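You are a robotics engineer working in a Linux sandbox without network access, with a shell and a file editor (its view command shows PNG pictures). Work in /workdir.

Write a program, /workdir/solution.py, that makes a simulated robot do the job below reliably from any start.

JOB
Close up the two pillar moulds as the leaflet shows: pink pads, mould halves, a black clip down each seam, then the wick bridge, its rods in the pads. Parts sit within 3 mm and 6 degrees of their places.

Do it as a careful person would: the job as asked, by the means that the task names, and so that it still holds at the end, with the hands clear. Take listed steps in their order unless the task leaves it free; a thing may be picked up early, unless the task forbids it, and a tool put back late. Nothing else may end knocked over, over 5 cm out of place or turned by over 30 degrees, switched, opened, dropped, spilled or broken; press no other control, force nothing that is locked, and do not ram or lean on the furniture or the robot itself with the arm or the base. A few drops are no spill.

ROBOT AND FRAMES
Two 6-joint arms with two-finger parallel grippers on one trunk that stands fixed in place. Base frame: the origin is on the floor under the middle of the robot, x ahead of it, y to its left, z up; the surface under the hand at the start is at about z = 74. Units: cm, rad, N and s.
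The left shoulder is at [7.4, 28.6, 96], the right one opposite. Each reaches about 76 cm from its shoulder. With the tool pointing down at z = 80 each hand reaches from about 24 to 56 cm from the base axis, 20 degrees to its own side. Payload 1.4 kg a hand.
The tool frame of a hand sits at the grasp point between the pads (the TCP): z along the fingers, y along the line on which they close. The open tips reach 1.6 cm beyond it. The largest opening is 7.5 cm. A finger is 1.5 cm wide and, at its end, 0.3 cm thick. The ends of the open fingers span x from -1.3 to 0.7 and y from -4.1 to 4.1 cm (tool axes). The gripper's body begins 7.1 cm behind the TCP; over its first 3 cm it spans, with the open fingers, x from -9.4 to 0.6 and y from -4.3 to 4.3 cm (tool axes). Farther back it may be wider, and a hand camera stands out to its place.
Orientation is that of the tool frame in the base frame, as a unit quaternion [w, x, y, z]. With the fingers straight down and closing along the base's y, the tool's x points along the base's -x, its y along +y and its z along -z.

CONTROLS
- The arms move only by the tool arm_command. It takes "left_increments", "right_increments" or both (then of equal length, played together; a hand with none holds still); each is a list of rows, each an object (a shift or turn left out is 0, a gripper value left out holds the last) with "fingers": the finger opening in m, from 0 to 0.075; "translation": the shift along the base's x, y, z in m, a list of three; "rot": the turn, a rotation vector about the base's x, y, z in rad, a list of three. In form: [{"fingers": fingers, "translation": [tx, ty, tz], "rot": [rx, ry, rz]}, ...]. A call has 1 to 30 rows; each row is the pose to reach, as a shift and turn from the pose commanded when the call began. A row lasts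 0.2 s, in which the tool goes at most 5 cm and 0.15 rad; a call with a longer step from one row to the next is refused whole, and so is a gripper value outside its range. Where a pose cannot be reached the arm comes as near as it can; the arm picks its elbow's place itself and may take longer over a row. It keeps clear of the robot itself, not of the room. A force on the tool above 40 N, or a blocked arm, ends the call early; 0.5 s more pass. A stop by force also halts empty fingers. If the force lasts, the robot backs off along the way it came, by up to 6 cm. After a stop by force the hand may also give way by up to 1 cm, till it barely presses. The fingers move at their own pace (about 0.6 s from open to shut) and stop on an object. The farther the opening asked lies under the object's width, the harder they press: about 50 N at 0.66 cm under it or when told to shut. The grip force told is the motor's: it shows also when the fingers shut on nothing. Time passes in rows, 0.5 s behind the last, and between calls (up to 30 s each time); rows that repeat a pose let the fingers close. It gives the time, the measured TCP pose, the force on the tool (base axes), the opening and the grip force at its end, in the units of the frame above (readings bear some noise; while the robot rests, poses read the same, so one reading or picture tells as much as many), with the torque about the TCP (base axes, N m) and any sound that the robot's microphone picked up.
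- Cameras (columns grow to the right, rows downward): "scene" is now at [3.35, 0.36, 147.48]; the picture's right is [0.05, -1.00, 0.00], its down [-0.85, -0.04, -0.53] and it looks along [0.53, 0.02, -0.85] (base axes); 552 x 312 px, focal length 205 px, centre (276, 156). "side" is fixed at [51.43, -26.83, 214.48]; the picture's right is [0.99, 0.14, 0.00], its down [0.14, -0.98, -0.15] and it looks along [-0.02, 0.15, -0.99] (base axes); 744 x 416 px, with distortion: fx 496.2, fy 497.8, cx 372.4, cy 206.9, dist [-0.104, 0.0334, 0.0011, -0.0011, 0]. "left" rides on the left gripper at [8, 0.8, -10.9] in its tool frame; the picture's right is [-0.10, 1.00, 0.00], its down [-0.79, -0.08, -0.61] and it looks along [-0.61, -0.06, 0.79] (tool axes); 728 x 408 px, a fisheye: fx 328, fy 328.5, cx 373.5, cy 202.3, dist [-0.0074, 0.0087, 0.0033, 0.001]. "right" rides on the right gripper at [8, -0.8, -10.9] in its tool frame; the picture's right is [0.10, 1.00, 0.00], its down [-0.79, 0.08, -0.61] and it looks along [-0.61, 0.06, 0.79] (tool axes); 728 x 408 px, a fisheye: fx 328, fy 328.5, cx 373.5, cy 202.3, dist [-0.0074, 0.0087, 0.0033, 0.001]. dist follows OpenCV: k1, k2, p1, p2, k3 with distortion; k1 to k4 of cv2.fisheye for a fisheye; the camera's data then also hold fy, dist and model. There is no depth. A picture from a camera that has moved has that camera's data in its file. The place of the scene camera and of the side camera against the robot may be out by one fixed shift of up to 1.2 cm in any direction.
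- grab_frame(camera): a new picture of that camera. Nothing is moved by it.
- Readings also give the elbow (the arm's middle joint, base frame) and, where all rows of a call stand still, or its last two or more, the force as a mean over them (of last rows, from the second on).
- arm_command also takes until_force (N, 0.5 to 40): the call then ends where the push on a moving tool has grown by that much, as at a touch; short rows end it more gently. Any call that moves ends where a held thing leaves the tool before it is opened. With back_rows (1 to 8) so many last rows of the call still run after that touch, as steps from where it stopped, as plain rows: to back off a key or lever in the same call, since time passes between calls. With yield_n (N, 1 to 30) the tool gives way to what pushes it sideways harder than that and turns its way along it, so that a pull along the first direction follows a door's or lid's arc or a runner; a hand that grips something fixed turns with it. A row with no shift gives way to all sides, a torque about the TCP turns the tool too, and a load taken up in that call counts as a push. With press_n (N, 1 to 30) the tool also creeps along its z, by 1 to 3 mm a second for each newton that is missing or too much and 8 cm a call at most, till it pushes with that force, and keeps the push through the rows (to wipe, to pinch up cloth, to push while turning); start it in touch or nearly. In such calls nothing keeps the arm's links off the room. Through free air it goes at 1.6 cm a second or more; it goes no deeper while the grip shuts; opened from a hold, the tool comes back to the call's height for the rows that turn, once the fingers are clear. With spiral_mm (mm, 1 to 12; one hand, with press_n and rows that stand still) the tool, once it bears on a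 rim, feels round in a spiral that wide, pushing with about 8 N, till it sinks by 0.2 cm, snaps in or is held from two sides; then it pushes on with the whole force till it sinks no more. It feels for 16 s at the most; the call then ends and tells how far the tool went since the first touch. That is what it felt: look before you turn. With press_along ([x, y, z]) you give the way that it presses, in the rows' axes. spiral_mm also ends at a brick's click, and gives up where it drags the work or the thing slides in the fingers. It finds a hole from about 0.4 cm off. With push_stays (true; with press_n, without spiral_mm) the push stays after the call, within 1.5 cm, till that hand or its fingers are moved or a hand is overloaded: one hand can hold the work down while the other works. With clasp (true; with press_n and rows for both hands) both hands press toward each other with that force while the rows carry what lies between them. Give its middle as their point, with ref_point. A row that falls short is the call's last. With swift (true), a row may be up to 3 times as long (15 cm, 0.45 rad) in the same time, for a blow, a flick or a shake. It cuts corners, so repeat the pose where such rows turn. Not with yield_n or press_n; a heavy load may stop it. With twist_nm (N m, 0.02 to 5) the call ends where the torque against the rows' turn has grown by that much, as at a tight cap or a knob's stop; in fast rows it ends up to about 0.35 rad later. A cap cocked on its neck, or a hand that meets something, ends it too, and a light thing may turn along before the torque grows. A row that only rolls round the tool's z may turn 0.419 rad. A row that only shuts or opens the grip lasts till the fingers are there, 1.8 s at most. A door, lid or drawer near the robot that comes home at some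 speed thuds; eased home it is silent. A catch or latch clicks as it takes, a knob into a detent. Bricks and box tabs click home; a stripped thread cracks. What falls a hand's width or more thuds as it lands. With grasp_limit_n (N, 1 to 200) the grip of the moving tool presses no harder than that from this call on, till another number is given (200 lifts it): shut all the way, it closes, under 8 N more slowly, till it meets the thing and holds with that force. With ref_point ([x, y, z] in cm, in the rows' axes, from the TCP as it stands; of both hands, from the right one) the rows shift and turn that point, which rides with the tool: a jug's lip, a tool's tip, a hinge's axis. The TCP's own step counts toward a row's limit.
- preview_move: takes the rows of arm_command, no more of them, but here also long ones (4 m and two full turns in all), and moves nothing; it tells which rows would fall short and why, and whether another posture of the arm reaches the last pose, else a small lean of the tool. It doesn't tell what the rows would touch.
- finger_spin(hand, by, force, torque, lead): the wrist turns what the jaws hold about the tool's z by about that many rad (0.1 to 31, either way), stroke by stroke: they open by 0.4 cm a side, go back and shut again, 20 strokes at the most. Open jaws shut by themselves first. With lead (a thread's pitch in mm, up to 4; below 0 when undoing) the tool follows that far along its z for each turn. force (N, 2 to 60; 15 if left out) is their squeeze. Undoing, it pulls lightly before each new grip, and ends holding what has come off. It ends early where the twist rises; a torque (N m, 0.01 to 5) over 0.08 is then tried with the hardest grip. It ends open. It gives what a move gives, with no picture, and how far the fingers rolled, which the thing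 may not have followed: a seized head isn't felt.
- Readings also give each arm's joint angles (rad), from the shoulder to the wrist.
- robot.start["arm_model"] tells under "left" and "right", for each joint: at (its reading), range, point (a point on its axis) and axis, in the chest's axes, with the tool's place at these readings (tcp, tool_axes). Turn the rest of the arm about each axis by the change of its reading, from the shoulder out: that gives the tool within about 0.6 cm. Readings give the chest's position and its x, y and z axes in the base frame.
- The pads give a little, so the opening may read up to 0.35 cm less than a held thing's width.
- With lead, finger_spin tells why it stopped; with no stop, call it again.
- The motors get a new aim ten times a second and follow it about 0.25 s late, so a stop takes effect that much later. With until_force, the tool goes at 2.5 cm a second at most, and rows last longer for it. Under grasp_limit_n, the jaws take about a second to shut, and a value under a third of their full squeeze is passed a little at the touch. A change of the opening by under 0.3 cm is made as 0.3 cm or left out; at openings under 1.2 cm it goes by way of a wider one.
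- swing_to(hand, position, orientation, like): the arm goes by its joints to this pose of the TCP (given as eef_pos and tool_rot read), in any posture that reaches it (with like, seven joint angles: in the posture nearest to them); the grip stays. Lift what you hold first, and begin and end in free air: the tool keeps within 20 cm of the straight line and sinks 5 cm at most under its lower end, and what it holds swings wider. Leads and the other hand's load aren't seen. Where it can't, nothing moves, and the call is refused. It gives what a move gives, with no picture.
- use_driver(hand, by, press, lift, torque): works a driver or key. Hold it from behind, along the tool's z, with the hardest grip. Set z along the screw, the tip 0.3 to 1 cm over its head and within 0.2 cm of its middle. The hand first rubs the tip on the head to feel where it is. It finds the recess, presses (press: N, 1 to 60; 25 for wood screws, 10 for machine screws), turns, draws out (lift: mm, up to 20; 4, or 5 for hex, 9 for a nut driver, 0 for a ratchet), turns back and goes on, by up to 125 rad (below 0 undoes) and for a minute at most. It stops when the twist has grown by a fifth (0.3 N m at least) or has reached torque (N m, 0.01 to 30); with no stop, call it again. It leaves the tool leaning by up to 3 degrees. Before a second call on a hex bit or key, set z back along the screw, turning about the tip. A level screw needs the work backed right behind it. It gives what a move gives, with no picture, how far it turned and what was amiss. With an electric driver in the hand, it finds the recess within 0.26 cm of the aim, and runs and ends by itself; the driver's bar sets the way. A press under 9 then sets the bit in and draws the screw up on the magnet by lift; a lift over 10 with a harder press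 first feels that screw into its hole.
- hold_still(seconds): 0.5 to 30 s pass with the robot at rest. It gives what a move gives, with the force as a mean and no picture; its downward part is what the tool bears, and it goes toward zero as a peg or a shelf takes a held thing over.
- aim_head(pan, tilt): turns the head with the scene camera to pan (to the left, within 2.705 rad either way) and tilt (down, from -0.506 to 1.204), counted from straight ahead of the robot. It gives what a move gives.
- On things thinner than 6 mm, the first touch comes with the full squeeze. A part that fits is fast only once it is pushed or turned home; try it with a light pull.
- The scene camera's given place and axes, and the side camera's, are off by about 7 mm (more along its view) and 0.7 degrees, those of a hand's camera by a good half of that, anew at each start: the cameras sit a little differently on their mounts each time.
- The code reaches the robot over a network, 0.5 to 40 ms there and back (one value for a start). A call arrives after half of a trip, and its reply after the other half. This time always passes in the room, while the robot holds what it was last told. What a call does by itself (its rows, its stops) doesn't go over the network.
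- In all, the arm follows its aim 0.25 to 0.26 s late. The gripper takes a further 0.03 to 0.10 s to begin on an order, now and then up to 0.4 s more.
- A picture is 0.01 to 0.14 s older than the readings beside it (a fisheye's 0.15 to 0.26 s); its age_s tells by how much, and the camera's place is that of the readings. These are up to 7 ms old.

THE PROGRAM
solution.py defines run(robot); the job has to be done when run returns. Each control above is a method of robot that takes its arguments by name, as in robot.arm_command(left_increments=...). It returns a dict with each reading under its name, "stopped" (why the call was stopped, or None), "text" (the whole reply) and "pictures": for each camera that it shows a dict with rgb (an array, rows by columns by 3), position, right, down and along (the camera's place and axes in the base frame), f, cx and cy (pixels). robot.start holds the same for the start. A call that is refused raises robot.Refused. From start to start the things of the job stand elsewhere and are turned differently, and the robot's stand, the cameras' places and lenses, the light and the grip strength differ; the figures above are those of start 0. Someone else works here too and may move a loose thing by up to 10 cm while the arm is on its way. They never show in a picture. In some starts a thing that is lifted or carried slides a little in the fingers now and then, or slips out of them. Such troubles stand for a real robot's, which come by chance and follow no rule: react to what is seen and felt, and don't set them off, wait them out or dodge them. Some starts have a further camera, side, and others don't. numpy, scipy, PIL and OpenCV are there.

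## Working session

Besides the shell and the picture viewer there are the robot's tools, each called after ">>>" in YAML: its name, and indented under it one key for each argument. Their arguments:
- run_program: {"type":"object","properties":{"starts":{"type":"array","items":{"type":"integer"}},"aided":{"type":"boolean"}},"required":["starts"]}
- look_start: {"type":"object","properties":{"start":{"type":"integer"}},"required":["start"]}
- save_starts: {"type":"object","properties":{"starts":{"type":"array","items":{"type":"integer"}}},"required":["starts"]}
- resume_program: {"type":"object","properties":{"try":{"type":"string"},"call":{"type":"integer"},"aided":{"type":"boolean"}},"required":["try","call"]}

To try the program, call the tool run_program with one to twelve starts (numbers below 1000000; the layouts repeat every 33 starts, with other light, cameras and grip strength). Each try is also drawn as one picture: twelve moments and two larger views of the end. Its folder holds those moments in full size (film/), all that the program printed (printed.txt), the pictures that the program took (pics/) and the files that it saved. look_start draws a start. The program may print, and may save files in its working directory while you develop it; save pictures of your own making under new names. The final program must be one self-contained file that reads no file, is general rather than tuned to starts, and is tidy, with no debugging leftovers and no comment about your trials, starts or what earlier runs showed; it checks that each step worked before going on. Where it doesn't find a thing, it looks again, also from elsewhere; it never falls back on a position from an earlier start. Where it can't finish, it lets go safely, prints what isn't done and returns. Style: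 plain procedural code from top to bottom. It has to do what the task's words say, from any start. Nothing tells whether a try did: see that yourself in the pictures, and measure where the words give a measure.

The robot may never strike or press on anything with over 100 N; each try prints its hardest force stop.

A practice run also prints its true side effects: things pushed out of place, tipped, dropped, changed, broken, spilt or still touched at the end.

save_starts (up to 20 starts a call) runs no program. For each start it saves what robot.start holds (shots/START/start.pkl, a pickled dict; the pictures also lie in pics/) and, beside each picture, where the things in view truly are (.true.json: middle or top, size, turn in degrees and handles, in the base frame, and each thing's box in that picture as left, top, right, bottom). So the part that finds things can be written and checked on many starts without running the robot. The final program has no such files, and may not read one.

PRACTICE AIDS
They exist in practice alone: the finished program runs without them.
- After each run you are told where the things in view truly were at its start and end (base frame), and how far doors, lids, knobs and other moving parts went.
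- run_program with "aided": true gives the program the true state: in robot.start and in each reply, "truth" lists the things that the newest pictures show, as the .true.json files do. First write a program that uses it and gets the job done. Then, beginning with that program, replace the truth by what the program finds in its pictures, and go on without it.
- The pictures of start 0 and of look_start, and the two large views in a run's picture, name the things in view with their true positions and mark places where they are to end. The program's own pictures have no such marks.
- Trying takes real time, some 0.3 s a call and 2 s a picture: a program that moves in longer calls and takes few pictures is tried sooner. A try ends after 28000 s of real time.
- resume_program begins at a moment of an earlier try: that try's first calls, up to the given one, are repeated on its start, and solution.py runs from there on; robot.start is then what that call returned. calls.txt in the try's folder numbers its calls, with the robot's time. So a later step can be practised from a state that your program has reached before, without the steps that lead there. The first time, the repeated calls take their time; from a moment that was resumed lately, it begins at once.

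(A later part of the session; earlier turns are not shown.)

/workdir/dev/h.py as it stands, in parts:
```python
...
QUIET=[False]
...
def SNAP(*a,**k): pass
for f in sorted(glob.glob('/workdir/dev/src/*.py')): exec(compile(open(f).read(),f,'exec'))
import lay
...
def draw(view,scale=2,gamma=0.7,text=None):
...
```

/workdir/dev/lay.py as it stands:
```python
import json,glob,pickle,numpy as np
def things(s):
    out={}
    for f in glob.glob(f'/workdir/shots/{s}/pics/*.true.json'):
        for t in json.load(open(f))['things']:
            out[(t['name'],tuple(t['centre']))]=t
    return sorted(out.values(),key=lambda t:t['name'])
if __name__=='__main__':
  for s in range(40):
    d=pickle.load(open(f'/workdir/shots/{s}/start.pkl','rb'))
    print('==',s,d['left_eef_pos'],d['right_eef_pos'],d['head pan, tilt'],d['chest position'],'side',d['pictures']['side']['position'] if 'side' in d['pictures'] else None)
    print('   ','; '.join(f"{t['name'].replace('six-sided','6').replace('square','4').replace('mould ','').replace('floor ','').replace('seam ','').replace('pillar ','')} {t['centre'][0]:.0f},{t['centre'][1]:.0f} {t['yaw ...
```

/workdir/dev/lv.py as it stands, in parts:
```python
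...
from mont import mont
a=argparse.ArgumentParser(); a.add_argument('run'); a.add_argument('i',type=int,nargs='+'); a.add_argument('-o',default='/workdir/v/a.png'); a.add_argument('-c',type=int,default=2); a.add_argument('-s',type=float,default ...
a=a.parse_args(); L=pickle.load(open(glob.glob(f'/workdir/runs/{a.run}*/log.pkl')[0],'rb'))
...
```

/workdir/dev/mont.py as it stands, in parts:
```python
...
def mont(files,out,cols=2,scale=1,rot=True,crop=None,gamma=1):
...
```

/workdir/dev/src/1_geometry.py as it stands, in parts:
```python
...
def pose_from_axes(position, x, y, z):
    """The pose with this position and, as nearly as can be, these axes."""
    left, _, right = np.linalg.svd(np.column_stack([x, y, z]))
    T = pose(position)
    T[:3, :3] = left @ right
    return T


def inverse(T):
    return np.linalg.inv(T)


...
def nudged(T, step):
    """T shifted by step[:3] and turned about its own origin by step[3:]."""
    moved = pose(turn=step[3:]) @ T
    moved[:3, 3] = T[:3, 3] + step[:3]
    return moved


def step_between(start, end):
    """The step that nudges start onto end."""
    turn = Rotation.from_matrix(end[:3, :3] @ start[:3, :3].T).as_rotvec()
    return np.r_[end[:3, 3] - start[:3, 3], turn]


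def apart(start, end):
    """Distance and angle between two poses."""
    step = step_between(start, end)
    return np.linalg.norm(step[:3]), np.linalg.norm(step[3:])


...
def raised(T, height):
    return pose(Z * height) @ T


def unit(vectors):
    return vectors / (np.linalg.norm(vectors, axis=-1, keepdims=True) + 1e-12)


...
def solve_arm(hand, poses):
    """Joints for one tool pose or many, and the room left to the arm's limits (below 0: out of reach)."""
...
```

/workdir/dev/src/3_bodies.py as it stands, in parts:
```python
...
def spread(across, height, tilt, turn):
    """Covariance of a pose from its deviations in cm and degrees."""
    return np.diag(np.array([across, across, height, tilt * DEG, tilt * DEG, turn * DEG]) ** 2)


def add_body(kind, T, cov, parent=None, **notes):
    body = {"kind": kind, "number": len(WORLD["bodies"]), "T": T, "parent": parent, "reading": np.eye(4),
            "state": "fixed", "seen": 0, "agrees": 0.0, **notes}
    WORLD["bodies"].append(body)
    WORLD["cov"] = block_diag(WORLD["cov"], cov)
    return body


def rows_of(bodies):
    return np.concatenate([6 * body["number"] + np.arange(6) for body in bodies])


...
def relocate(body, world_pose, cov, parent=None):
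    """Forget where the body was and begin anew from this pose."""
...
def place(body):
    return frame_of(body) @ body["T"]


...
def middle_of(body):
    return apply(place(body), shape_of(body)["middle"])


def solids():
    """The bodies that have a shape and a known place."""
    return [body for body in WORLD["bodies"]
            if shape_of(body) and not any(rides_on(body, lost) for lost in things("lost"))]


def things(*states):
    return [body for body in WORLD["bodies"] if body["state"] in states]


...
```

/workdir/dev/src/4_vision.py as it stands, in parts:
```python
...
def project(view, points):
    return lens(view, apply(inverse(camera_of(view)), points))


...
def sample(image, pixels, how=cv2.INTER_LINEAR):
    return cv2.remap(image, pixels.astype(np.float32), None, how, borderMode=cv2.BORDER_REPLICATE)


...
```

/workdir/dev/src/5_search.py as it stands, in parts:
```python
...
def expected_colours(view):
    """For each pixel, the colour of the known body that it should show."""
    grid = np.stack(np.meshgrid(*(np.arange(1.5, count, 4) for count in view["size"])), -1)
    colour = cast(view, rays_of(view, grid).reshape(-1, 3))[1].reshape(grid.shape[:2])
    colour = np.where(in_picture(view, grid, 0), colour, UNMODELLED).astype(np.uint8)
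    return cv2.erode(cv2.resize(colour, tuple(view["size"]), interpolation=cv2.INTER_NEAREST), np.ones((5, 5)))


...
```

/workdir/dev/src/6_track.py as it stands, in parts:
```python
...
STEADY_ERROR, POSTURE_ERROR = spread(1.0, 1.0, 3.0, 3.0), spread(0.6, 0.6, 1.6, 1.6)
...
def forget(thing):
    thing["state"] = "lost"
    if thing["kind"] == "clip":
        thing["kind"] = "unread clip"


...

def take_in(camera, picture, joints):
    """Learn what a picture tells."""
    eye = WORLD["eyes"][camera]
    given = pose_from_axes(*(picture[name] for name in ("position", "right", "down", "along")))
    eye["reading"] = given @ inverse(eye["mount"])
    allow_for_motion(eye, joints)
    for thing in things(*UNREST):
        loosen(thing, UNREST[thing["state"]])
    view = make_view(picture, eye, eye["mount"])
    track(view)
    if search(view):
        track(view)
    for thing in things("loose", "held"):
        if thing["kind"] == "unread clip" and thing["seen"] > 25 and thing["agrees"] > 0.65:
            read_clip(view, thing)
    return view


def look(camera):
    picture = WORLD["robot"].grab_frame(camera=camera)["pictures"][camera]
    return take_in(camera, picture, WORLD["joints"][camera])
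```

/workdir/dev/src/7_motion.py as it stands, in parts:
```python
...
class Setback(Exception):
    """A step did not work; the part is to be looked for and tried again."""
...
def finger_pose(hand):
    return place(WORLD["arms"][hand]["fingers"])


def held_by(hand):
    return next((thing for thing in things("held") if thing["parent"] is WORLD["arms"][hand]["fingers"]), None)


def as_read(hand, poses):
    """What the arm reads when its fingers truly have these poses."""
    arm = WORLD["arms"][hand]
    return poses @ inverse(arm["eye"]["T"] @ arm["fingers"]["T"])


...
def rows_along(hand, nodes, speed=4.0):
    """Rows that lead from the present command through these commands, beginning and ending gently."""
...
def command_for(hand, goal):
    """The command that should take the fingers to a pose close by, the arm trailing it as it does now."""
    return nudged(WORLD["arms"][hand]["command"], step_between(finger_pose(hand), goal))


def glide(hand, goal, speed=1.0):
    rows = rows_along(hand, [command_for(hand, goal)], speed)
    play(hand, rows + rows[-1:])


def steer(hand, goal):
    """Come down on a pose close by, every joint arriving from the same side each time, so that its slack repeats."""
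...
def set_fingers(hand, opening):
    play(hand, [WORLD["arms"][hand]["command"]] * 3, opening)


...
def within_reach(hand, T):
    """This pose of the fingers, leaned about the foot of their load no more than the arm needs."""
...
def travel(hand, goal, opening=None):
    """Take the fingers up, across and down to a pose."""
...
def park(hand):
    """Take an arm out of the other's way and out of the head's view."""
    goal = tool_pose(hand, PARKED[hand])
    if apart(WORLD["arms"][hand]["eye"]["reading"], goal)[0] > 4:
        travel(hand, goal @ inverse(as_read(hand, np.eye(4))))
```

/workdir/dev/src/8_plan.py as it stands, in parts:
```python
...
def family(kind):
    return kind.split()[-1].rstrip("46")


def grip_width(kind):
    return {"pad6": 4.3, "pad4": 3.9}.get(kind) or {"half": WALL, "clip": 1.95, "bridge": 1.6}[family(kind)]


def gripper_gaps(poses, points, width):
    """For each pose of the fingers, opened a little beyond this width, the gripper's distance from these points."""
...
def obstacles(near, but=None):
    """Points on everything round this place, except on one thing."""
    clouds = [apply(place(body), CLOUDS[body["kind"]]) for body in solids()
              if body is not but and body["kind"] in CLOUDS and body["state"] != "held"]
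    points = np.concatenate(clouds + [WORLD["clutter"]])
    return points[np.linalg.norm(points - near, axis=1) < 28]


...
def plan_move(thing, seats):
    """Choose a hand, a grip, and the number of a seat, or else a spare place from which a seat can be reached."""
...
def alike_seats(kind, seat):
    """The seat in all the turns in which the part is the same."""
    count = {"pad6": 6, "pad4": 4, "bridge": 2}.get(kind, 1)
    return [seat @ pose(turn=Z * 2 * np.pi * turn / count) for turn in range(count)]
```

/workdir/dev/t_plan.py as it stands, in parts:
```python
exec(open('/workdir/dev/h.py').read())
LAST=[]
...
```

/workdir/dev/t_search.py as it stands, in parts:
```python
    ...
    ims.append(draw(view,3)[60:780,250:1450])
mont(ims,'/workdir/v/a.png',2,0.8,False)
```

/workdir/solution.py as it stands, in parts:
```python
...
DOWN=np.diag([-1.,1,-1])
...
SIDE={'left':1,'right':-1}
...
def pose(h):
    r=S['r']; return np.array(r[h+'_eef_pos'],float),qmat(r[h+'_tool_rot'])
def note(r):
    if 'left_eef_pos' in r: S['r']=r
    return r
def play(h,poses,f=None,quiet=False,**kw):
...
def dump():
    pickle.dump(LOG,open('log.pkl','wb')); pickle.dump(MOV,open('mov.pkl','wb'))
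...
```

```bash
cd /workdir/dev && cat > src/9_job.py <<'E'
# ---------------------------------------------------------------- finding the parts

def set_up(robot):
    WORLD.clear()
    WORLD.update(robot=robot, bodies=[], cov=np.zeros((0, 0)), eyes={}, arms={}, joints={})
    for camera in ("scene", *SIDE):
        steady, unsteady = (STEADY_ERROR, POSTURE_ERROR) if camera in SIDE else (STEADY_ERROR / 3, POSTURE_ERROR / 50)
        eye = add_body("eye", np.eye(4), unsteady, steady=add_body("error", np.eye(4), 0 * steady),
                       unsteady=unsteady, mount=np.eye(4), white=np.log(np.float32([165, 150, 130])))
        both = rows_of([eye["steady"], eye])
        WORLD["cov"][np.ix_(both, both)] += np.tile(steady, (2, 2))
        WORLD["eyes"][camera] = eye
        if camera in SIDE:
            WORLD["arms"][camera] = {"eye": eye, "fingers": add_body("fingers", np.eye(4), spread(0.35, 0.35, 0.3, 0.3), eye)}
    note(robot.start)
    for camera, eye in WORLD["eyes"].items():
        eye["joints"] = WORLD["joints"][camera]
        if camera in SIDE:
            WORLD["arms"][camera]["command"] = eye["reading"]
            eye["mount"] = inverse(eye["reading"]) @ given_pose(robot.start["pictures"][camera])
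    WORLD["stand"] = add_body("robot stand", np.eye(4), spread(0.1, 0.1, 0.1, 0.1))
    kinds = ["base", "loaded block"] + [kind.replace("clip", "unread clip") for step in STEPS[:-1] for kind, _ in step]
    WORLD["base"], WORLD["block"], *_ = [add_body(kind, np.eye(4), np.eye(6), state="lost") for kind in kinds]


def chart_table(view):
    """From the head's picture, note where the table is bare, and where other things may stand on it."""
    a, b, light = view["tint"]
    bare = (abs(a) < 0.06) & (abs(b) < 0.045) & (light > -0.5)
    known = cv2.dilate((expected_colours(view) < UNMODELLED).astype(np.uint8), np.ones((5, 5)))
    grid = np.stack(np.meshgrid(np.arange(20.0, 100), np.arange(-80.0, 80), [TABLE], indexing="ij"), -1)[:, :, 0]
    table = sample(cv2.medianBlur((bare | known).astype(np.uint8), 5), project(view, grid), cv2.INTER_NEAREST)
    _, labels, stats, _ = cv2.connectedComponentsWithStats(cv2.morphologyEx(table, cv2.MORPH_OPEN, np.ones((5, 5))))
    table = labels == 1 + stats[1:, 4].argmax()
    inside = cv2.distanceTransform(table.astype(np.uint8), cv2.DIST_L2, 3)
    WORLD["free table"] = grid[3::3, ::3][inside[3::3, ::3] > 7]
    beyond = cv2.distanceTransform(1 - cv2.morphologyEx(table.astype(np.uint8), cv2.MORPH_CLOSE, np.ones((13, 13))), cv2.DIST_L2, 3)
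    behind = (beyond > 1) & (beyond < 14) & (np.cumsum(table, 0) > 15)
    WORLD["clutter"] = (grid + Z * (1 + 1.9 * beyond[..., None]))[:, ::2][behind[:, ::2]]


def survey():
    """Look over the whole table with the head, the arms being out of the way."""
    for hand in SIDE:
        park(hand)
    for pan in (0.0, 0.45, -0.45):
        note(WORLD["robot"].aim_head(pan=pan, tilt=1.0))
        view = look("scene")
        if pan == 0:
            chart_table(view)
        if not things("lost"):
            break


def use(hand):
    """Clear the table for this hand."""
    for other in SIDE:
        if other != hand:
            park(other)


def peer_at(point, facing=None):
    """Bring a hand's camera close to a point, if possible on the side that faces this way."""
    poses = np.array([pose(point, Z * heading * DEG) @ pose(turn=-Y * tilt * DEG) @ DOWN @ pose(turn=Z * roll * DEG) @ pose([aside, 0, -ahead])
                      for heading in range(-90, 91, 30) for tilt in (0, 25, 50, 70) for roll in range(-120, 121, 30)
                      for aside, ahead in ((4, 14), (14, 12), (20, 6), (10, 20))])
    poses = poses[(poses[:, 2, :3] @ GRIPPER_CORNERS.T).min(1) + poses[:, 2, 3] > CARRY_LEVEL - 1]
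    poses = poses[gripper_gaps(poses, obstacles(point), 4) > 2]
    choices = []
    for hand in SIDE:
        sight = (poses @ WORLD["eyes"][hand]["mount"])[:, :3, 3] - point
        worth = (0.3 + unit(sight) @ (Z if facing is None else facing)) / np.linalg.norm(sight, axis=1)
        worth[solve_arm(hand, as_read(hand, poses))[1] < 0.03] = -1
        choices.append((worth.max(), hand, poses[worth.argmax()]))
    worth, hand, T = max(choices, key=lambda choice: choice[0])
    if worth > 0:
        use(hand)
        travel(hand, T, 7.5)
        look(hand)


def find(kind):
    """The loose things of this kind. If none is known, look for it with the head, then with the hands."""
    def known():
        return [thing for thing in things("loose") if thing["kind"].endswith(kind)]
    if not known():
        survey()
    for x, y in ((22, -30), (22, 0), (22, 30), (45, 35), (45, 0), (45, -35)):
        if not known():
            peer_at(np.array([x, y, TABLE]))
    if not known():
        raise Setback(f"no {kind} is to be seen")
    return known()


# ---------------------------------------------------------------- picking up and seating

# For each sort of part, the stops on the way to its seat: offset from the seat and the miss allowed there.
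APPROACH = {"pad": [((0, 0, 2.0), 0.25), ((0, 0, 0.95), 0.08)],
            "half": [((0, 0.7, 2.6), 0.3), ((0, 0.15, 1.15), 0.1)],
            "clip": [((0, 0, 4.55), 0.06)],
            "bridge": [((0, 0, 9.8), 0.5), ((0, 0, 5.0), 0.5), ((0, 0, 2.3), 0.15)]}


def target_pose(target):
    """The mean of a target's poses, each being given from a body."""
    poses = [place(body) @ T for body, T in target]
    return nudged(poses[0], np.mean([step_between(poses[0], T) for T in poses], 0))


def fingers_for(hand, T):
    """The fingers' pose that brings what they hold, or else themselves, to this pose."""
    return T @ inverse(held_by(hand)["T"]) if held_by(hand) else T


def watch(hand, target):
    """Look with a hand, and make sure that its load is still in it and its target still there."""
    before = target_pose(target)
    look(hand)
    thing = held_by(hand)
    if thing and WORLD["arms"][hand]["fingers"]["opening"] < 0.4 * grip_width(thing["kind"]):
        thing["fell"] = True
        relocate(thing, place(thing), np.eye(6))
        forget(thing)
        raise Setback("it slipped out of the fingers")
    if any(body["state"] == "lost" for body, _ in target) or apart(before, target_pose(target))[0] > 3:
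        raise Setback("something has been moved")


def home_in(hand, target, offset, allowed):
    """Steer by the hand's camera till the load, or else the fingers, is at this offset from the target."""
    for attempt in range(6):
        steer(hand, fingers_for(hand, pose(offset) @ target_pose(target)))
        watch(hand, target)
        goal = within_reach(hand, fingers_for(hand, pose(offset) @ target_pose(target)))
        load = inverse(fingers_for(hand, np.eye(4)))
        miss = step_between(finger_pose(hand) @ load, goal @ load)
        TRACE("  miss", np.round(offset, 1), (miss[:3] * 10).round(1), (miss[3:] / DEG).round(1))
        if max(np.hypot(*miss[:2]), abs(miss[2]) / 2, np.linalg.norm(miss[3:]) * 2.5) < allowed * (1 + attempt / 4):
            break


def pick_up(hand, thing, grip):
    arm, width, target = WORLD["arms"][hand], grip_width(thing["kind"]), [(thing, grip)]
    travel(hand, raised(target_pose(target), 5.5), width + 2.0)
    watch(hand, target)
    home_in(hand, target, Z * 2.3, 0.3)
    home_in(hand, target, Z * 0, 0.18)
    set_fingers(hand, 0)
    TRACE("closed", arm["fingers"]["opening"])
    if not 0.4 * width < arm["fingers"]["opening"] < width + 0.7:
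        raise Setback("the fingers missed it")
    relocate(thing, finger_pose(hand) @ inverse(grip), spread(0.25, 0.25, 2.5, 2.5), arm["fingers"])
    thing["state"] = "held"
    glide(hand, within_reach(hand, raised(finger_pose(hand), 3.0)))
    watch(hand, [(thing, np.eye(4))])


def press(hand, goal, wiggle):
    """Go slowly to a pose, circling this widely on the way. The arm gives, so a pose beyond a stop is a push."""
    rows = rows_along(hand, [command_for(hand, goal)], 0.4)
    turns = np.arange(1, 19) * np.pi / 3
    radii = wiggle * np.sin(np.arange(1, 19) / 18 * np.pi)
    circling = [pose(radius * np.array([np.cos(turn), np.sin(turn), 0])) @ rows[-1] for turn, radius in zip(turns, radii)]
    play(hand, rows + (circling if wiggle else []) + rows[-1:])


def ease_off(hand):
    """Stop pushing, and stay put."""
    play(hand, rows_along(hand, [WORLD["arms"][hand]["eye"]["reading"]], 1.0))


def let_go(hand, parent):
    thing = held_by(hand)
    ease_off(hand)
    set_fingers(hand, grip_width(thing["kind"]) + 1.1)
    relocate(thing, place(thing), spread(0.2, 0.2, 2, 2), parent)
    thing["state"] = "seated"
    glide(hand, within_reach(hand, raised(finger_pose(hand), 3.5)))


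def put_down(hand, spare):
    thing, target = held_by(hand), [(WORLD["stand"], spare)]
    travel(hand, fingers_for(hand, raised(spare, 3)))
    watch(hand, target)
    home_in(hand, target, Z * 0.6, 0.3)
    press(hand, raised(finger_pose(hand), TABLE - 0.3 - place(thing)[2, 3]), 0)
    let_go(hand, None)
    T = place(thing)
    relocate(thing, pose([*T[:2, 3], TABLE], Z * np.arctan2(T[1, 0], T[0, 0])), spread(0.3, 0.03, 0.1, 3))
    thing["state"] = "loose"
    look(hand)


def seat_part(hand, seat):
    thing, base = held_by(hand), WORLD["base"]
    stops, target = APPROACH[family(thing["kind"])], [(base, seat)]
    if thing["kind"] == "clip":
        target = [(half, inverse(half["seat"]) @ seat) for half in things("seated")
                  if family(half["kind"]) == "half" and apart(half["seat"], seat)[0] < 7.5]
    axes = target_pose(target)[:3, :3]
    travel(hand, fingers_for(hand, pose(axes @ stops[0][0] * [3, 3, 1] + 2 * Z) @ target_pose(target)))
    watch(hand, target)
    for attempt in range(4):
        for offset, allowed in stops[-1 if attempt else 0:]:
            home_in(hand, target, axes @ offset, allowed)
        if family(thing["kind"]) == "half":
            glide(hand, fingers_for(hand, target_pose(target) @ pose([0, -0.15, 1.1])), 0.3)
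        for wiggle in (0, 0.4):
            press(hand, fingers_for(hand, raised(target_pose(target), -0.4)), wiggle)
            watch(hand, target)
            miss = step_between(place(thing), target_pose(target))
            TRACE("pressed", wiggle, (miss[:3] * 10).round(1), (miss[3:] / DEG).round(1), WORLD["arms"][hand]["force"])
            if miss[2] > -0.2:
                let_go(hand, base)
                thing["seat"] = seat
                look(hand)
                TRACE("seated", thing["kind"], (step_between(seat, thing["T"]) * np.repeat([10, 1 / DEG], 3)).round(1))
                return
        ease_off(hand)
    raise Setback("it doesn't go home")


def fill_seat(kind, seat):
    """Fetch a part of this kind and seat it, by way of spare places where one grip can't do it."""
    base = WORLD["base"]
    if kind == "bridge":
        block = find("block")[0]
        block["kind"] = "block"
        add_body("bridge", raised(place(block), BRIDGE_IN_BLOCK), spread(0.5, 0.1, 2, 2), state="loose")
    thing = min(find(kind), key=lambda thing: apart(place(thing), place(base) @ seat)[0])
    for _ in range(4):
        if thing["kind"] == "unread clip":
            peer_at(middle_of(thing), -(place(thing) @ pose(turn=Z * thing["slot"].argmax() * np.pi / 2))[:3, 0])
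        seats = alike_seats(kind, seat)
        hand, grip, number, spare = plan_move(thing, [place(base) @ T for T in seats])
        use(hand)
        pick_up(hand, thing, grip)
        if spare is None:
            seat_part(hand, seats[number])
            return
        put_down(hand, spare)


def run(robot):
    set_up(robot)
    survey()
    for step in STEPS:
        for kind, seat in step:
            TRACE("JOB", kind)
            fill_seat(kind, seat)
    survey()
E
python - <<'E'
s=open('/workdir/dev/src/6_track.py').read()
s=s.replace('''    given = pose_from_axes(*(picture[name] for name in ("position", "right", "down", "along")))
    eye["reading"] = given @ inverse(eye["mount"])''','''    eye["reading"] = given_pose(picture) @ inverse(eye["mount"])''')
s=s.replace('''def take_in(''','''def given_pose(picture):
    return pose_from_axes(*(picture[name] for name in ("position", "right", "down", "along")))


def take_in(''')
open('/workdir/dev/src/6_track.py','w').write(s)
E
cat > tail.py <<'E'


# ================= development tail
import pickle, traceback, base64, zlib
np.set_printoptions(suppress=True, linewidth=200, precision=2)
DEV = {"n": 0, "clock": 0, "log": None, "truth": None, "pic": 0}
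def TRACE(*a):
    if DEV["log"] is None: DEV["log"] = open("trace.txt", "w")
    print(f"[{DEV['n']} p{DEV['pic']-1} t{DEV['clock']:.0f}]", *a, file=DEV["log"], flush=True)
def state_bytes():
    return pickle.dumps({k: v for k, v in WORLD.items() if k != "robot"})
class Spy:
    def __init__(self, robot):
        self.robot, self.start, self.Refused, self.out = robot, robot.start, robot.Refused, open("calls.pkl", "wb")
    def __getattr__(self, name):
        def call(**kw):
            state = state_bytes() if name == "grab_frame" else None
            r = getattr(self.robot, name)(**kw)
            DEV["n"] += 1; DEV["clock"] = r.get("clock", DEV["clock"]); DEV["pic"] += name == "grab_frame"
            text = r.get("text", ""); extra = (text.split("clock:")[0] + " ".join(text.split("head pan")[-1].split("\n")[1:])).strip()
            if name != "grab_frame" and (r.get("stopped") or extra): TRACE("REPLY", r.get("stopped"), extra[:300])
            pickle.dump({"n": DEV["n"], "name": name, "kw": kw, "state": state, "reply": {k: v for k, v in r.items() if k != "pictures" or name == "grab_frame"}}, self.out); self.out.flush()
            return {k: v for k, v in r.items() if k != "truth"}
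        return call
real_run = run
def run(robot):
    t = time.process_time()
    try:
        if "RESUME" in globals():
            WORLD.update(pickle.loads(zlib.decompress(base64.b64decode(RESUME))), robot=Spy(robot))
            resumed()
        else:
            real_run(Spy(robot))
    except Exception:
        TRACE(traceback.format_exc()); print(traceback.format_exc()[-400:])
    TRACE("END cpu", time.process_time() - t)
E
cat > build.py <<'E'
"""build.py [final] | [resume RUN PIC script]  -> /workdir/solution.py"""
import sys,glob,re,pickle,base64,zlib
src=''.join(open(f).read().rstrip('\n')+'\n\n\n' for f in sorted(glob.glob('/workdir/dev/src/*.py'))).rstrip('\n')+'\n'
def calls(run):
    f=open(glob.glob(f'/workdir/runs/{run}/calls.pkl')[0],'rb')
    while True:
        try: yield pickle.load(f)
        except Exception: return
if sys.argv[1:2]==['final']:
    src=re.sub(r'^ *TRACE\(.*\n','',src,flags=re.M)
else:
    src+=open('/workdir/dev/tail.py').read()
    if sys.argv[1:2]==['resume']:
        pics=[c for c in calls(sys.argv[2]) if c['state']]; c=pics[int(sys.argv[3])]
        src+='RESUME=%r\n'%base64.b64encode(zlib.compress(c['state']))+open(sys.argv[4]).read()
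        print('resume at call',c['n']-1)
compile(src,'s','exec'); open('/workdir/solution.py','w').write(src); print(src.count('\n'),'lines')
E
python build.py
```

```text
1430 lines
```

>>> run_program:
  starts: [0]
  aided: true

```text
start 0: the program ran to its end; ended at 563 s after 372 calls; force stops 0; side effects: pm clip3 is still touched; picture: runs/009_start0/film.png
truly, at the start (base frame, cm): pillar mould base middle [34.8, -3.9, 75.2], turned -94.0 degrees; six-sided floor pad middle [50.8, -1.4, 75.2], turned -18.0 degrees; six-sided mould half middle [51.0, 13.5, 78.5], turned -123.0 degrees; six-sided mould half middle [70.0, 23.0, 78.5], turned -162.0 degrees; square floor pad middle [48.0, -43.8, 75.2], turned -21.0 degrees; square mould half middle [50.9, -11.7, 78.5], turned -39.0 degrees; square mould half middle [51.3, -21.0, 78.5], turned 156.0 degrees; seam clip middle [35.2, -27.4, 76.2], turned 19.0 degrees; seam clip middle [37.1, -31.6, 76.2], turned 72.0 degrees; seam clip middle [53.5, -27.4, 76.2], turned 117.0 degrees; seam clip middle [62.4, -33.7, 76.2], turned 99.0 degrees; wick bridge middle [47.2, 30.7, 79.7], turned -20.0 degrees; rod block middle [47.1, 30.6, 76.0], turned -20.0 degrees
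truly, at the end (base frame, cm): pillar mould base middle [34.8, -3.9, 75.2], turned -94.0 degrees; six-sided floor pad middle [35.2, 2.8, 76.2], turned 27.0 degrees; six-sided mould half middle [36.5, 2.8, 80.1], turned -93.0 degrees; six-sided mould half middle [34.0, 2.9, 80.1], turned 87.0 degrees; square floor pad middle [34.3, -10.8, 76.2], turned -94.0 degrees; square mould half middle [36.0, -10.9, 80.1], turned -94.0 degrees; square mould half middle [32.8, -10.7, 80.1], turned 86.0 degrees; seam clip middle [35.0, -2.0, 82.8], turned -93.0 degrees; seam clip middle [34.7, -6.0, 82.8], turned 86.0 degrees; seam clip middle [35.6, 7.6, 82.8], turned 87.0 degrees; seam clip middle [34.1, -15.6, 82.8], turned -94.0 degrees; wick bridge middle [47.2, 30.7, 79.7], turned -20.0 degrees; rod block middle [47.1, 30.6, 76.0], turned -20.0 degrees
ine 1427, in run
    real_run(Spy(robot))
    ~~~~~~~~^^^^^^^^^^^^
  File "solution.py", line 1393, in run
    fill_seat(kind, seat)
    ~~~~~~~~~^^^^^^^^^^^^
  File "solution.py", line 1382, in fill_seat
    seat_part(hand, seats[number])
    ~~~~~~~~~^^^^^^^^^^^^^^^^^^^^^
  File "solution.py", line 1363, in seat_part
    raise Setback("it doesn't go home")
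<run_path>.Setback: it doesn't go home
```

```bash
cd /workdir; cut -c1-200 runs/009_start0/trace.txt | grep -v stripe | head -120
```

```text
[4 p0 t7] search base 0.69 [34.9 -4.4 74. ]
[4 p0 t7] search loaded block 0.92 [47.2 30.9 74. ]
[4 p0 t7] search pad6 0.87 [51.1 -1.8 74. ]
[4 p0 t7] search pad4 0.86 [ 48.4 -44.8  74. ]
[4 p0 t7] search half6 0.92 [50.1 14.1 74. ]
[4 p0 t7] search half6 0.74 [70.  24.2 74. ]
[4 p0 t7] search half4 0.79 [ 52.2 -20.2  74. ]
[4 p0 t7] search half4 0.71 [ 50.1 -13.5  74. ]
[4 p0 t7] search unread clip 0.74 [ 35.3 -28.2  74. ]
[4 p0 t7] search unread clip 0.74 [ 37.1 -32.6  74. ]
[4 p0 t7] search unread clip 0.62 [ 53.8 -28.2  74. ]
[4 p0 t7] search unread clip 0.61 [ 62.8 -34.2  74. ]
[4 p0 t7] JOB pad6
[4 p0 t7] plan pad6 11 right tilt 16 extra 0 cost 2.54 direct 2.54 pick 0.28 seat 1.91 None
[8 p2 t20]   miss [0.  0.  2.3] [-1.  -1.8 -0.6] [-0.   0.4 -0.4]
[10 p3 t22]   miss [0. 0. 0.] [-1.1 -2.1 -6. ] [-0.4  0.5  0. ]
[12 p4 t25]   miss [0. 0. 0.] [1.3 0.7 1.5] [ 0.3 -0.5  0.2]
[13 p4 t26] closed 4.22
[19 p7 t34] nearby pad6 11 57 0.5 59 0.51 [0.11 0.01]
[19 p7 t34]   miss [0. 0. 2.] [ 2.2 -1.   1. ] [-0.1 -0.  -0.5]
[21 p8 t37] nearby pad6 11 56 0.44 54 0.47 [0.32 0.1 ]
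[21 p8 t37]   miss [0.  0.  0.9] [-0.6 -1.5 -0.1] [-0.   0.2 -0.2]
[23 p9 t40] nearby pad6 11 54 0.5 57 0.6 [0.25 0.09]
[23 p9 t40]   miss [0.  0.  0.9] [ 0.6 -0.1 -0.1] [-0.1 -0.1 -0. ]
[25 p10 t42] pressed 0 [-0.4 -0.4 -0.1] [-0.5 -0.3 -0.1] [-0.4 -0.2  3.2]
[29 p11 t47] nearby pad6 11 61 0.09 47 0.12 [1.25 0.52]
[29 p11 t47] seated pad6 [-4.4  2.2  8.4  0.3  1.5 -0. ]
[29 p11 t47] JOB pad4
[29 p11 t47] plan pad4 12 right tilt 0 extra 0 cost 2.09 direct 2.09 pick 0.18 seat 1.91 None
[33 p13 t55]   miss [0.  0.  2.3] [ 0.2 -0.2  2.2] [ 0.2 -0.5 -0.1]
[35 p14 t57] nearby base 9 32 0.47 9 0.99 [0.27 0.02]
[35 p14 t57]   miss [0. 0. 0.] [ 0.3 -0.3  0.8] [ 0.2 -0.1  0.2]
[36 p14 t59] closed 3.81
[40 p16 t65] nearby pad6 11 26 0.12 19 0.2 [0.6  0.32]
[42 p17 t68] nearby pad6 11 29 0.33 15 0.7 [1.45 0.15]
[42 p17 t68] nearby pad4 12 52 0.41 53 0.48 [0.3  0.07]
[42 p17 t68]   miss [0. 0. 2.] [3.1 1.3 2.8] [ 0.6 -0.4 -0.3]
[44 p18 t71] nearby pad6 11 30 0.34 26 0.48 [0.45 0.13]
[44 p18 t71] nearby pad4 12 48 0.45 49 0.43 [0.11 0.1 ]
[44 p18 t71]   miss [0. 0. 2.] [ 0.6 -0.  -0.5] [ 0.4 -0.1  0.2]
[46 p19 t74] nearby pad6 11 27 0.17 22 0.49 [0.76 0.19]
[46 p19 t74]   miss [0.  0.  0.9] [-1.  -0.6  0.3] [-0.6  0.1 -0.1]
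[48 p20 t76] nearby pad6 11 27 0.3 2 0.49 [1.75 0.38]
[48 p20 t76] nearby pad4 12 52 0.46 53 0.44 [0.02 0.01]
[48 p20 t76]   miss [0.  0.  0.9] [-0.1  0.   1.2] [ 0.2  0.  -0.1]
[50 p21 t79] nearby pad6 11 25 0.31 23 0.32 [0.3  0.17]
[50 p21 t79] nearby pad4 12 23 0.39 61 0.14 [0.58 0.04]
[50 p21 t79] pressed 0 [ 0.2 -0.  -1.5] [-0.1 -0.1 -0.1] [-0.8  0.1  3.8]
[54 p22 t84] nearby pad6 11 34 0.17 27 0.56 [1.37 0.22]
[54 p22 t84] seated pad4 [ 0.1 -0.4  1.7 -0.3 -0.4 -0.5]
[54 p22 t84] JOB half6
[54 p22 t84] plan half6 15 left tilt 8 extra 0.007500000000000014 cost 0.02 direct 0.02 pick 0.0 seat 0.02 None
[59 p24 t95]   miss [0.  0.  2.3] [-1.7  0.9 -1.1] [0.2 0.3 0.2]
[61 p25 t97]   miss [0. 0. 0.] [-1.1  0.6  0.2] [0. 0. 0.]
[62 p25 t99] closed 0.37
[68 p28 t107] nearby pad6 11 50 0.42 42 0.78 [0.61 0.09]
[68 p28 t107] nearby pad4 12 22 0.36 23 0.43 [0.22 0.02]
[68 p28 t107]   miss [ 0.7 -0.   2.6] [-0.   0.   2.1] [ 0.1  0.1 -0.4]
[70 p29 t110]   miss [ 0.2 -0.   1.1] [-0.7  0.7 -0.8] [ 0.4 -0.2 -0.3]
[73 p30 t114] pressed 0 [-0.2 -0.  -0.5] [ 0.2  0.3 -0.9] [1.1 0.2 1. ]
[77 p31 t118] nearby pad4 12 32 0.5 32 0.55 [0.18 0.03]
[77 p31 t118] seated half6 [0.1 0.  0.4 0.2 0.1 1. ]
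[77 p31 t118] JOB half4
[77 p31 t118] plan half4 14 right tilt 4 extra 0.0 cost 0.0 direct 0.0 pick 0.0 seat 0.0 None
[80 p32 t127] nearby unread clip 17 56 0.45 56 0.75 [0.24 0.28]
[82 p33 t130]   miss [0.  0.  2.3] [ 1.7 -2.9  2.3] [ 0.3 -0.2 -0.4]
[84 p34 t132]   miss [0.  0.  2.3] [ 0.4 -1.   1. ] [-0.  -0.2 -0. ]
[86 p35 t135]   miss [0. 0. 0.] [ 0.2  0.2 -0.2] [ 0. -0.  0.]
[87 p35 t136] closed 0.2
[91 p37 t142] nearby pad4 12 35 0.32 58 0.14 [0.15 0.05]
[93 p38 t145]   miss [ 0.7 -0.   2.6] [2.4 2.  5.3] [ 1.1 -0.3  0.1]
[95 p39 t147]   miss [ 0.7 -0.   2.6] [ 0.8 -0.3 -0.8] [ 0.1  0.  -0.3]
[97 p40 t150] nearby pad4 12 47 0.2 46 0.19 [0.45 0.05]
[97 p40 t150]   miss [ 0.2 -0.   1.1] [-1.7 -1.  -1.9] [-0.5  0.2 -0.1]
[99 p41 t152] nearby pad4 12 34 0.36 37 0.33 [0.26 0.03]
[99 p41 t152]   miss [ 0.2 -0.   1.1] [-0.4  1.  -0.8] [ 0.2 -0.1  0.2]
[102 p42 t156] nearby pad4 12 38 0.31 43 0.12 [0.42 0.17]
[102 p42 t156] pressed 0 [-0.2  0.7 -0.8] [-0.2  0.3  0.3] [ 0.9 -0.6  1.2]
[106 p43 t161] nearby pad4 12 52 0.14 32 0.31 [1.28 0.12]
[106 p43 t161] seated half4 [ 0.5  0.1  0.7 -0.1 -0.3 -0.3]
[106 p43 t161] JOB half6
[106 p43 t161] plan half6 13 left tilt 48 extra 0.36750000000000066 cost 2.98 direct 4.69 pick 0.0 seat 0.02 [49. 17.]
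[111 p45 t173]   miss [0.  0.  2.3] [-3.9  2.1 -3.8] [ 0.2 -0.1  1. ]
[113 p46 t176]   miss [0.  0.  2.3] [ 1.9 -0.3  5. ] [-0.1  0.7  0.1]
[115 p47 t178]   miss [0. 0. 0.] [-0.8 -0.2 -4.1] [ 0.1  0.7 -0.1]
[117 p48 t180]   miss [0. 0. 0.] [ 0.2 -0.3 -0.8] [ 0.3  0.1 -0.1]
[118 p48 t182] closed 0.2
[124 p51 t190]   miss [0.  0.  0.6] [-2.3  3.5 -1.5] [ 0.2 -0.  -0.3]
[126 p52 t192]   miss [0.  0.  0.6] [ 0.3 -0.3 -0. ] [-0.2  0.   0.1]
[131 p53 t198] plan half6 13 left tilt 8 extra 0.007500000000000014 cost 0.02 direct 0.02 pick 0.0 seat 0.02 None
[135 p55 t204]   miss [0.  0.  2.3] [-2.  -3.   0.6] [ 0.8 -0.2 -0.9]
[137 p56 t207]   miss [0.  0.  2.3] [-0.1  0.3 -0.8] [ 0.2 -0.3 -0.2]
[139 p57 t209]   miss [0. 0. 0.] [-0.7  0.4 -1.1] [0.1 0.4 0.1]
[140 p57 t211] closed 0.31
[147 p60 t222]   miss [-0.7  0.1  2.6] [-1.6 -1.   1.5] [-0.   0.5  0.7]
[149 p61 t225]   miss [-0.1  0.   1.2] [-0.1  0.6 -0.2] [-0.1 -0.1  0.2]
[152 p62 t228] pressed 0 [0.5 0.7 0.2] [-0.1  0.1 -0.5] [ 0.8 -1.5  3.5]
[156 p63 t233] seated half6 [ 0.1  0.1 -0.   0.2 -0.1  1.1]
[156 p63 t233] JOB half4
[156 p63 t233] plan half4 16 right tilt 8 extra 0.0 cost 0.2 direct 0.2 pick 0.0 seat 0.2 None
[159 p64 t242] nearby base 9 153 0.48 135 0.6 [0.09 0.02]
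[161 p65 t245] nearby base 9 147 0.44 147 0.47 [0.08 0.  ]
[161 p65 t245]   miss [0.  0.  2.3] [ 0.2 -4.1 -0.4] [-0.  -0.3 -1.1]
[163 p66 t248] nearby base 9 113 0.26 113 0.26 [0.07 0.  ]
[163 p66 t248]   miss [0.  0.  2.3] [ 0.9 -0.9  4.6] [ 0.3 -0.4 -0.1]
[165 p67 t250] nearby base 9 103 0.2 103 0.24 [0.06 0.  ]
[165 p67 t250]   miss [0. 0. 0.] [ 0.   1.  -1.3] [-0.1  0.1  0.2]
[166 p67 t252] closed 0.2
[168 p68 t254] nearby base 9 140 0.41 142 0.44 [0.17 0.01]
[172 p70 t261]   miss [-0.7  0.1  2.6] [1.3 3.  3.3] [0.8 0.5 0. ]
[174 p71 t264]   miss [-0.7  0.1  2.6] [-1.  -0.6 -1.3] [-0.3  0.1  0.1]
[176 p72 t266]   miss [-0.1  0.   1.2] [ 0.3 -1.   0.9] [-0.  -0.4 -0. ]
[178 p73 t268]   miss [-0.1  0.   1.2] [-0.5  0.1 -1. ] [-0.1  0.2  0.2]
[181 p74 t272] pressed 0 [ 2.1  2.3 -8.3] [ 0.3 -0.5 -0.2] [-1.8 -0.5  8.1]
[184 p75 t278] pressed 0.4 [ 0.3 -1.8 -0.4] [-0.5  0.3  0.2] [-1.7 -1.2 10.3]
[188 p76 t283] seated half4 [-0.8 -0.1  0.7  0.2 -0.1  0. ]
[188 p76 t283] JOB clip
[190 p77 t286] plan clip 20 right tilt 0 extra 0 cost 2.59 direct inf pick 0.0 seat 1.02 [ 47. -20.]
[194 p79 t294]   miss [0.  0.  2.3] [ 0.6 -0.7  1.9] [ 0.9 -0.2  0.1]
[196 p80 t297]   miss [0. 0. 0.] [-0.7  0.4 -0.1] [ 0.1 -0.1 -0.3]
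```

```bash
cd /workdir/dev; wc -l src/*
cat >> h.py <<'E'
def calls(run):
    f=open(sorted(glob.glob(f'/workdir/runs/{run}/calls.pkl')+glob.glob(f'/workdir/runs/{run}_*/calls.pkl'))[0],'rb'); out=[]
    while True:
        try: out.append(pickle.load(f))
        except Exception: return out
def runname(r): return r.replace(':','_start')
def pics(run): return [c for c in calls(runname(run)) if c['state']]
def restore(c):
    WORLD.clear(); WORLD.update(pickle.loads(c['state']))
def replay(c):
    restore(c); cam=c['kw']['camera']
    return take_in(cam,c['reply']['pictures'][cam],WORLD['joints'][cam])
E
cat > rp.py <<'E'
exec(open('/workdir/dev/h.py').read())
import argparse
a=argparse.ArgumentParser(); a.add_argument('run'); a.add_argument('i',type=int,nargs='+'); a.add_argument('-c',type=int,default=2); a.add_argument('-s',type=float,default=1.2); a.add_argument('--crop',type=int,nargs=4); a.add_argument('-r',action='store_true'); a.add_argument('-v',action='store_true'); a.add_argument('-g',type=float,default=0.7); a.add_argument('-z',action='store_true')
a=a.parse_args(); P=pics(a.run); ims=[]; QUIET[0]=not a.v
if a.z: a.crop=[215,130,495,408]
for i in a.i:
    view=replay(P[i]); im=draw(view,a.s,a.g)
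    if a.v: print(i,' '.join(f"{b['kind']}{b['number']}:{b['seen']}/{b['agrees']:.2f}/{b['creases']:.2f}" for b in solids() if b['seen']))
    if a.r:
        im=cv2.resize((255*(view['picture']['rgb'][:,:,::-1]/255.)**a.g).astype(np.uint8),None,fx=a.s,fy=a.s,interpolation=cv2.INTER_CUBIC)
        if P[i]['kw']['camera']!='scene': im=im[::-1,::-1]
    if a.crop: c=[int(v*a.s) for v in a.crop]; im=im[c[1]:c[3],c[0]:c[2]]
    im=im.copy(); cv2.putText(im,str(i),(4,16),0,0.55,(0,255,255),1,cv2.LINE_AA); ims.append(im)
mont(ims,'/workdir/v/a.png',a.c,1,False)
E
cut -c1-150 ../runs/009_start0/trace.txt | grep -v "stripe\|nearby\|0.  0.  2.3\|0. 0. 0.]" | tail -n +72 | head -75; python rp.py 009 3 8 10 11 21 22 30 41 75 -z -s 2 -c 3
```

```text
  121 src/1_geometry.py
  154 src/2_shapes.py
   79 src/3_bodies.py
  266 src/4_vision.py
  101 src/5_search.py
  137 src/6_track.py
  135 src/7_motion.py
  149 src/8_plan.py
  252 src/9_job.py
 1394 total
[216 p87 t328] closed 1.84
[222 p90 t336]   miss [0.  0.  4.5] [ 1.2 -3.8 -4.1] [-0.4  0.3 -0.8]
[224 p91 t339]   miss [0.  0.  4.5] [ 0.4 -1.2  0.6] [-0.   0.2 -0.1]
[226 p92 t341]   miss [0.  0.  4.5] [0.5 0.  0.6] [ 0.3  0.4 -0. ]
[228 p93 t345] pressed 0 [-0.5  0.7 -1.7] [0.  0.3 0.5] [0.7 1.5 4. ]
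[232 p94 t350] seated clip [-1.   1.4  0.7 -0.3  1.7 -0.1]
[232 p94 t350] JOB clip
[232 p94 t350] plan clip 19 right tilt 4 extra 0 cost 1.06 direct 1.06 pick 0.0 seat 1.06 None
[239 p97 t360] closed 1.84
[245 p100 t368]   miss [0.  0.  4.5] [-1.  -3.1  0.4] [ 0.5  0.8 -0.3]
[247 p101 t371]   miss [0.  0.  4.5] [1.9 0.3 2.9] [ 0.2 -0.2 -0.1]
[249 p102 t374]   miss [0.  0.  4.5] [-1.1 -1.8 -4.1] [-0.1  0.3  0.2]
[251 p103 t377]   miss [0.  0.  4.5] [0.5 1.1 0.4] [ 0.3 -0.1 -0.2]
[253 p104 t379]   miss [0.  0.  4.5] [-0.2  0.   0.9] [-0.   0.1  0.1]
[255 p105 t384] pressed 0 [-1.1 -2.  -0.1] [-0.9 -0.3 -0.2] [-0.7  0.1  1.2]
[259 p106 t389] seated clip [-2.1  1.3  0.1 -0.6  1.   0.1]
[259 p106 t389] JOB clip
[261 p107 t393] plan clip 18 right tilt 12 extra 0 cost 1.64 direct 1.64 pick 0.0 seat 1.0 None
[270 p111 t406] closed 1.84
[276 p114 t415]   miss [-0.  -0.   4.5] [-0.  -2.1  1.9] [0.7 0.9 0. ]
[278 p115 t418]   miss [-0.  -0.   4.5] [ 0.3 -0.8 -0.9] [ 0.1 -0.   0.2]
[280 p116 t420]   miss [-0.  -0.   4.5] [ 0.1 -0.6  0.1] [-0.2 -0.1 -0.3]
[282 p117 t424] pressed 0 [-1.  -1.5 -1.7] [-0.8  0.5 -0.2] [0.5 0.6 0.7]
[286 p118 t429] seated clip [ 1.2  0.2  2.2 -0.2 -1.5  1. ]
[286 p118 t429] JOB clip
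[286 p118 t429] plan clip 17 right tilt 24 extra 0 cost 2.85 direct 3.97 pick 0.0 seat 1.06 [ 53. -29.]
[295 p122 t446] closed 1.94
[301 p125 t453]   miss [0.  0.  0.6] [-0.6 -1.3 -1.3] [ 0.4 -0.   0.3]
[306 p126 t459] plan clip 17 right tilt 4 extra 0 cost 1.06 direct 1.06 pick 0.0 seat 1.06 None
[315 p130 t472] closed 1.84
[322 p133 t484]   miss [0.  0.  4.5] [-0.5 -0.5  0.3] [ 0.   0.4 -1.2]
[324 p134 t486]   miss [0.  0.  4.5] [-0.6 -1.9 -2.2] [-0.3  0.4 -0.2]
[326 p135 t489]   miss [0.  0.  4.5] [1.1 0.6 0.4] [ 0.4 -0.3 -0.4]
[328 p136 t491]   miss [0.  0.  4.5] [0.2 0.4 1.9] [-0.2 -0.1  0.2]
[330 p137 t495] pressed 0 [-1.  1. -3.] [-0.3 -0.   0.5] [-0.8  0.1  5. ]
[333 p138 t501] pressed 0.4 [-1.2  1.3 -3.1] [0.4 0.5 0.2] [-1.8 -0.6  8.6]
[336 p139 t506]   miss [0.  0.  4.5] [-0.1 -2.9  0.3] [ 0.2 -0.  -0.1]
[338 p140 t508]   miss [0.  0.  4.5] [ 1.2 -0.4  0. ] [-0.  -0.2  0.1]
[340 p141 t510]   miss [0.  0.  4.5] [-0.2 -1.  -0.9] [-0.3  0.1  0.1]
[342 p142 t513]   miss [0.  0.  4.5] [-0.5  1.1  1.1] [ 0.   0.1 -0.1]
[344 p143 t515]   miss [0.  0.  4.5] [-0.4  0.2 -1.2] [ 0.1 -0.  -0.1]
[346 p144 t520] pressed 0 [-0.9  0.8 -3.1] [ 0.1  0.1 -0. ] [ 0.  -0.2  6.4]
[349 p145 t526] pressed 0.4 [-1.2  0.9 -3. ] [-0.2  0.8  0.5] [-1.   0.4  9.7]
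[352 p146 t530]   miss [0.  0.  4.5] [-0.5 -2.2 -0.1] [ 0.4 -0.2  0.1]
[354 p147 t532]   miss [0.  0.  4.5] [ 1.2 -0.2  1.5] [ 0.  -0.3 -0.1]
[356 p148 t535]   miss [0.  0.  4.5] [-0.5 -0.6 -0.2] [-0.3  0.1 -0.2]
[358 p149 t539] pressed 0 [-0.8  0.6 -3. ] [-0.2  0.2 -0. ] [-0.4 -0.5  4.5]
[361 p150 t545] pressed 0.4 [-1.1  1.2 -3. ] [0.6 1.1 0.5] [-0.6 -0.1  8.7]
[364 p151 t549]   miss [0.  0.  4.5] [ 0.8 -2.4  0.3] [-0.1 -0.7 -0.1]
[366 p152 t552]   miss [0.  0.  4.5] [ 0.4 -0.2  0.9] [ 0.1  0.1 -0.2]
[368 p153 t556] pressed 0 [-1.1  1.1 -2.9] [ 0.  -0.   0.2] [0.6 0.2 5.1]
[371 p154 t562] pressed 0.4 [-1.2  1.1 -2.9] [0.1 0.5 0.5] [-0.8 -0.2  9.4]
[372 p154 t563] Traceback (most recent call last):
  File "solution.py", line 1427, in run
    real_run(Spy(robot))
    ~~~~~~~~^^^^^^^^^^^^
  File "solution.py", line 1393, in run
    fill_seat(kind, seat)
    ~~~~~~~~~^^^^^^^^^^^^
  File "solution.py", line 1382, in fill_seat
    seat_part(hand, seats[number])
    ~~~~~~~~~^^^^^^^^^^^^^^^^^^^^^
  File "solution.py", line 1363, in seat_part
    raise Setback("it doesn't go home")
<run_path>.Setback: it doesn't go home

[372 p154 t563] END cpu 67.983947144
```

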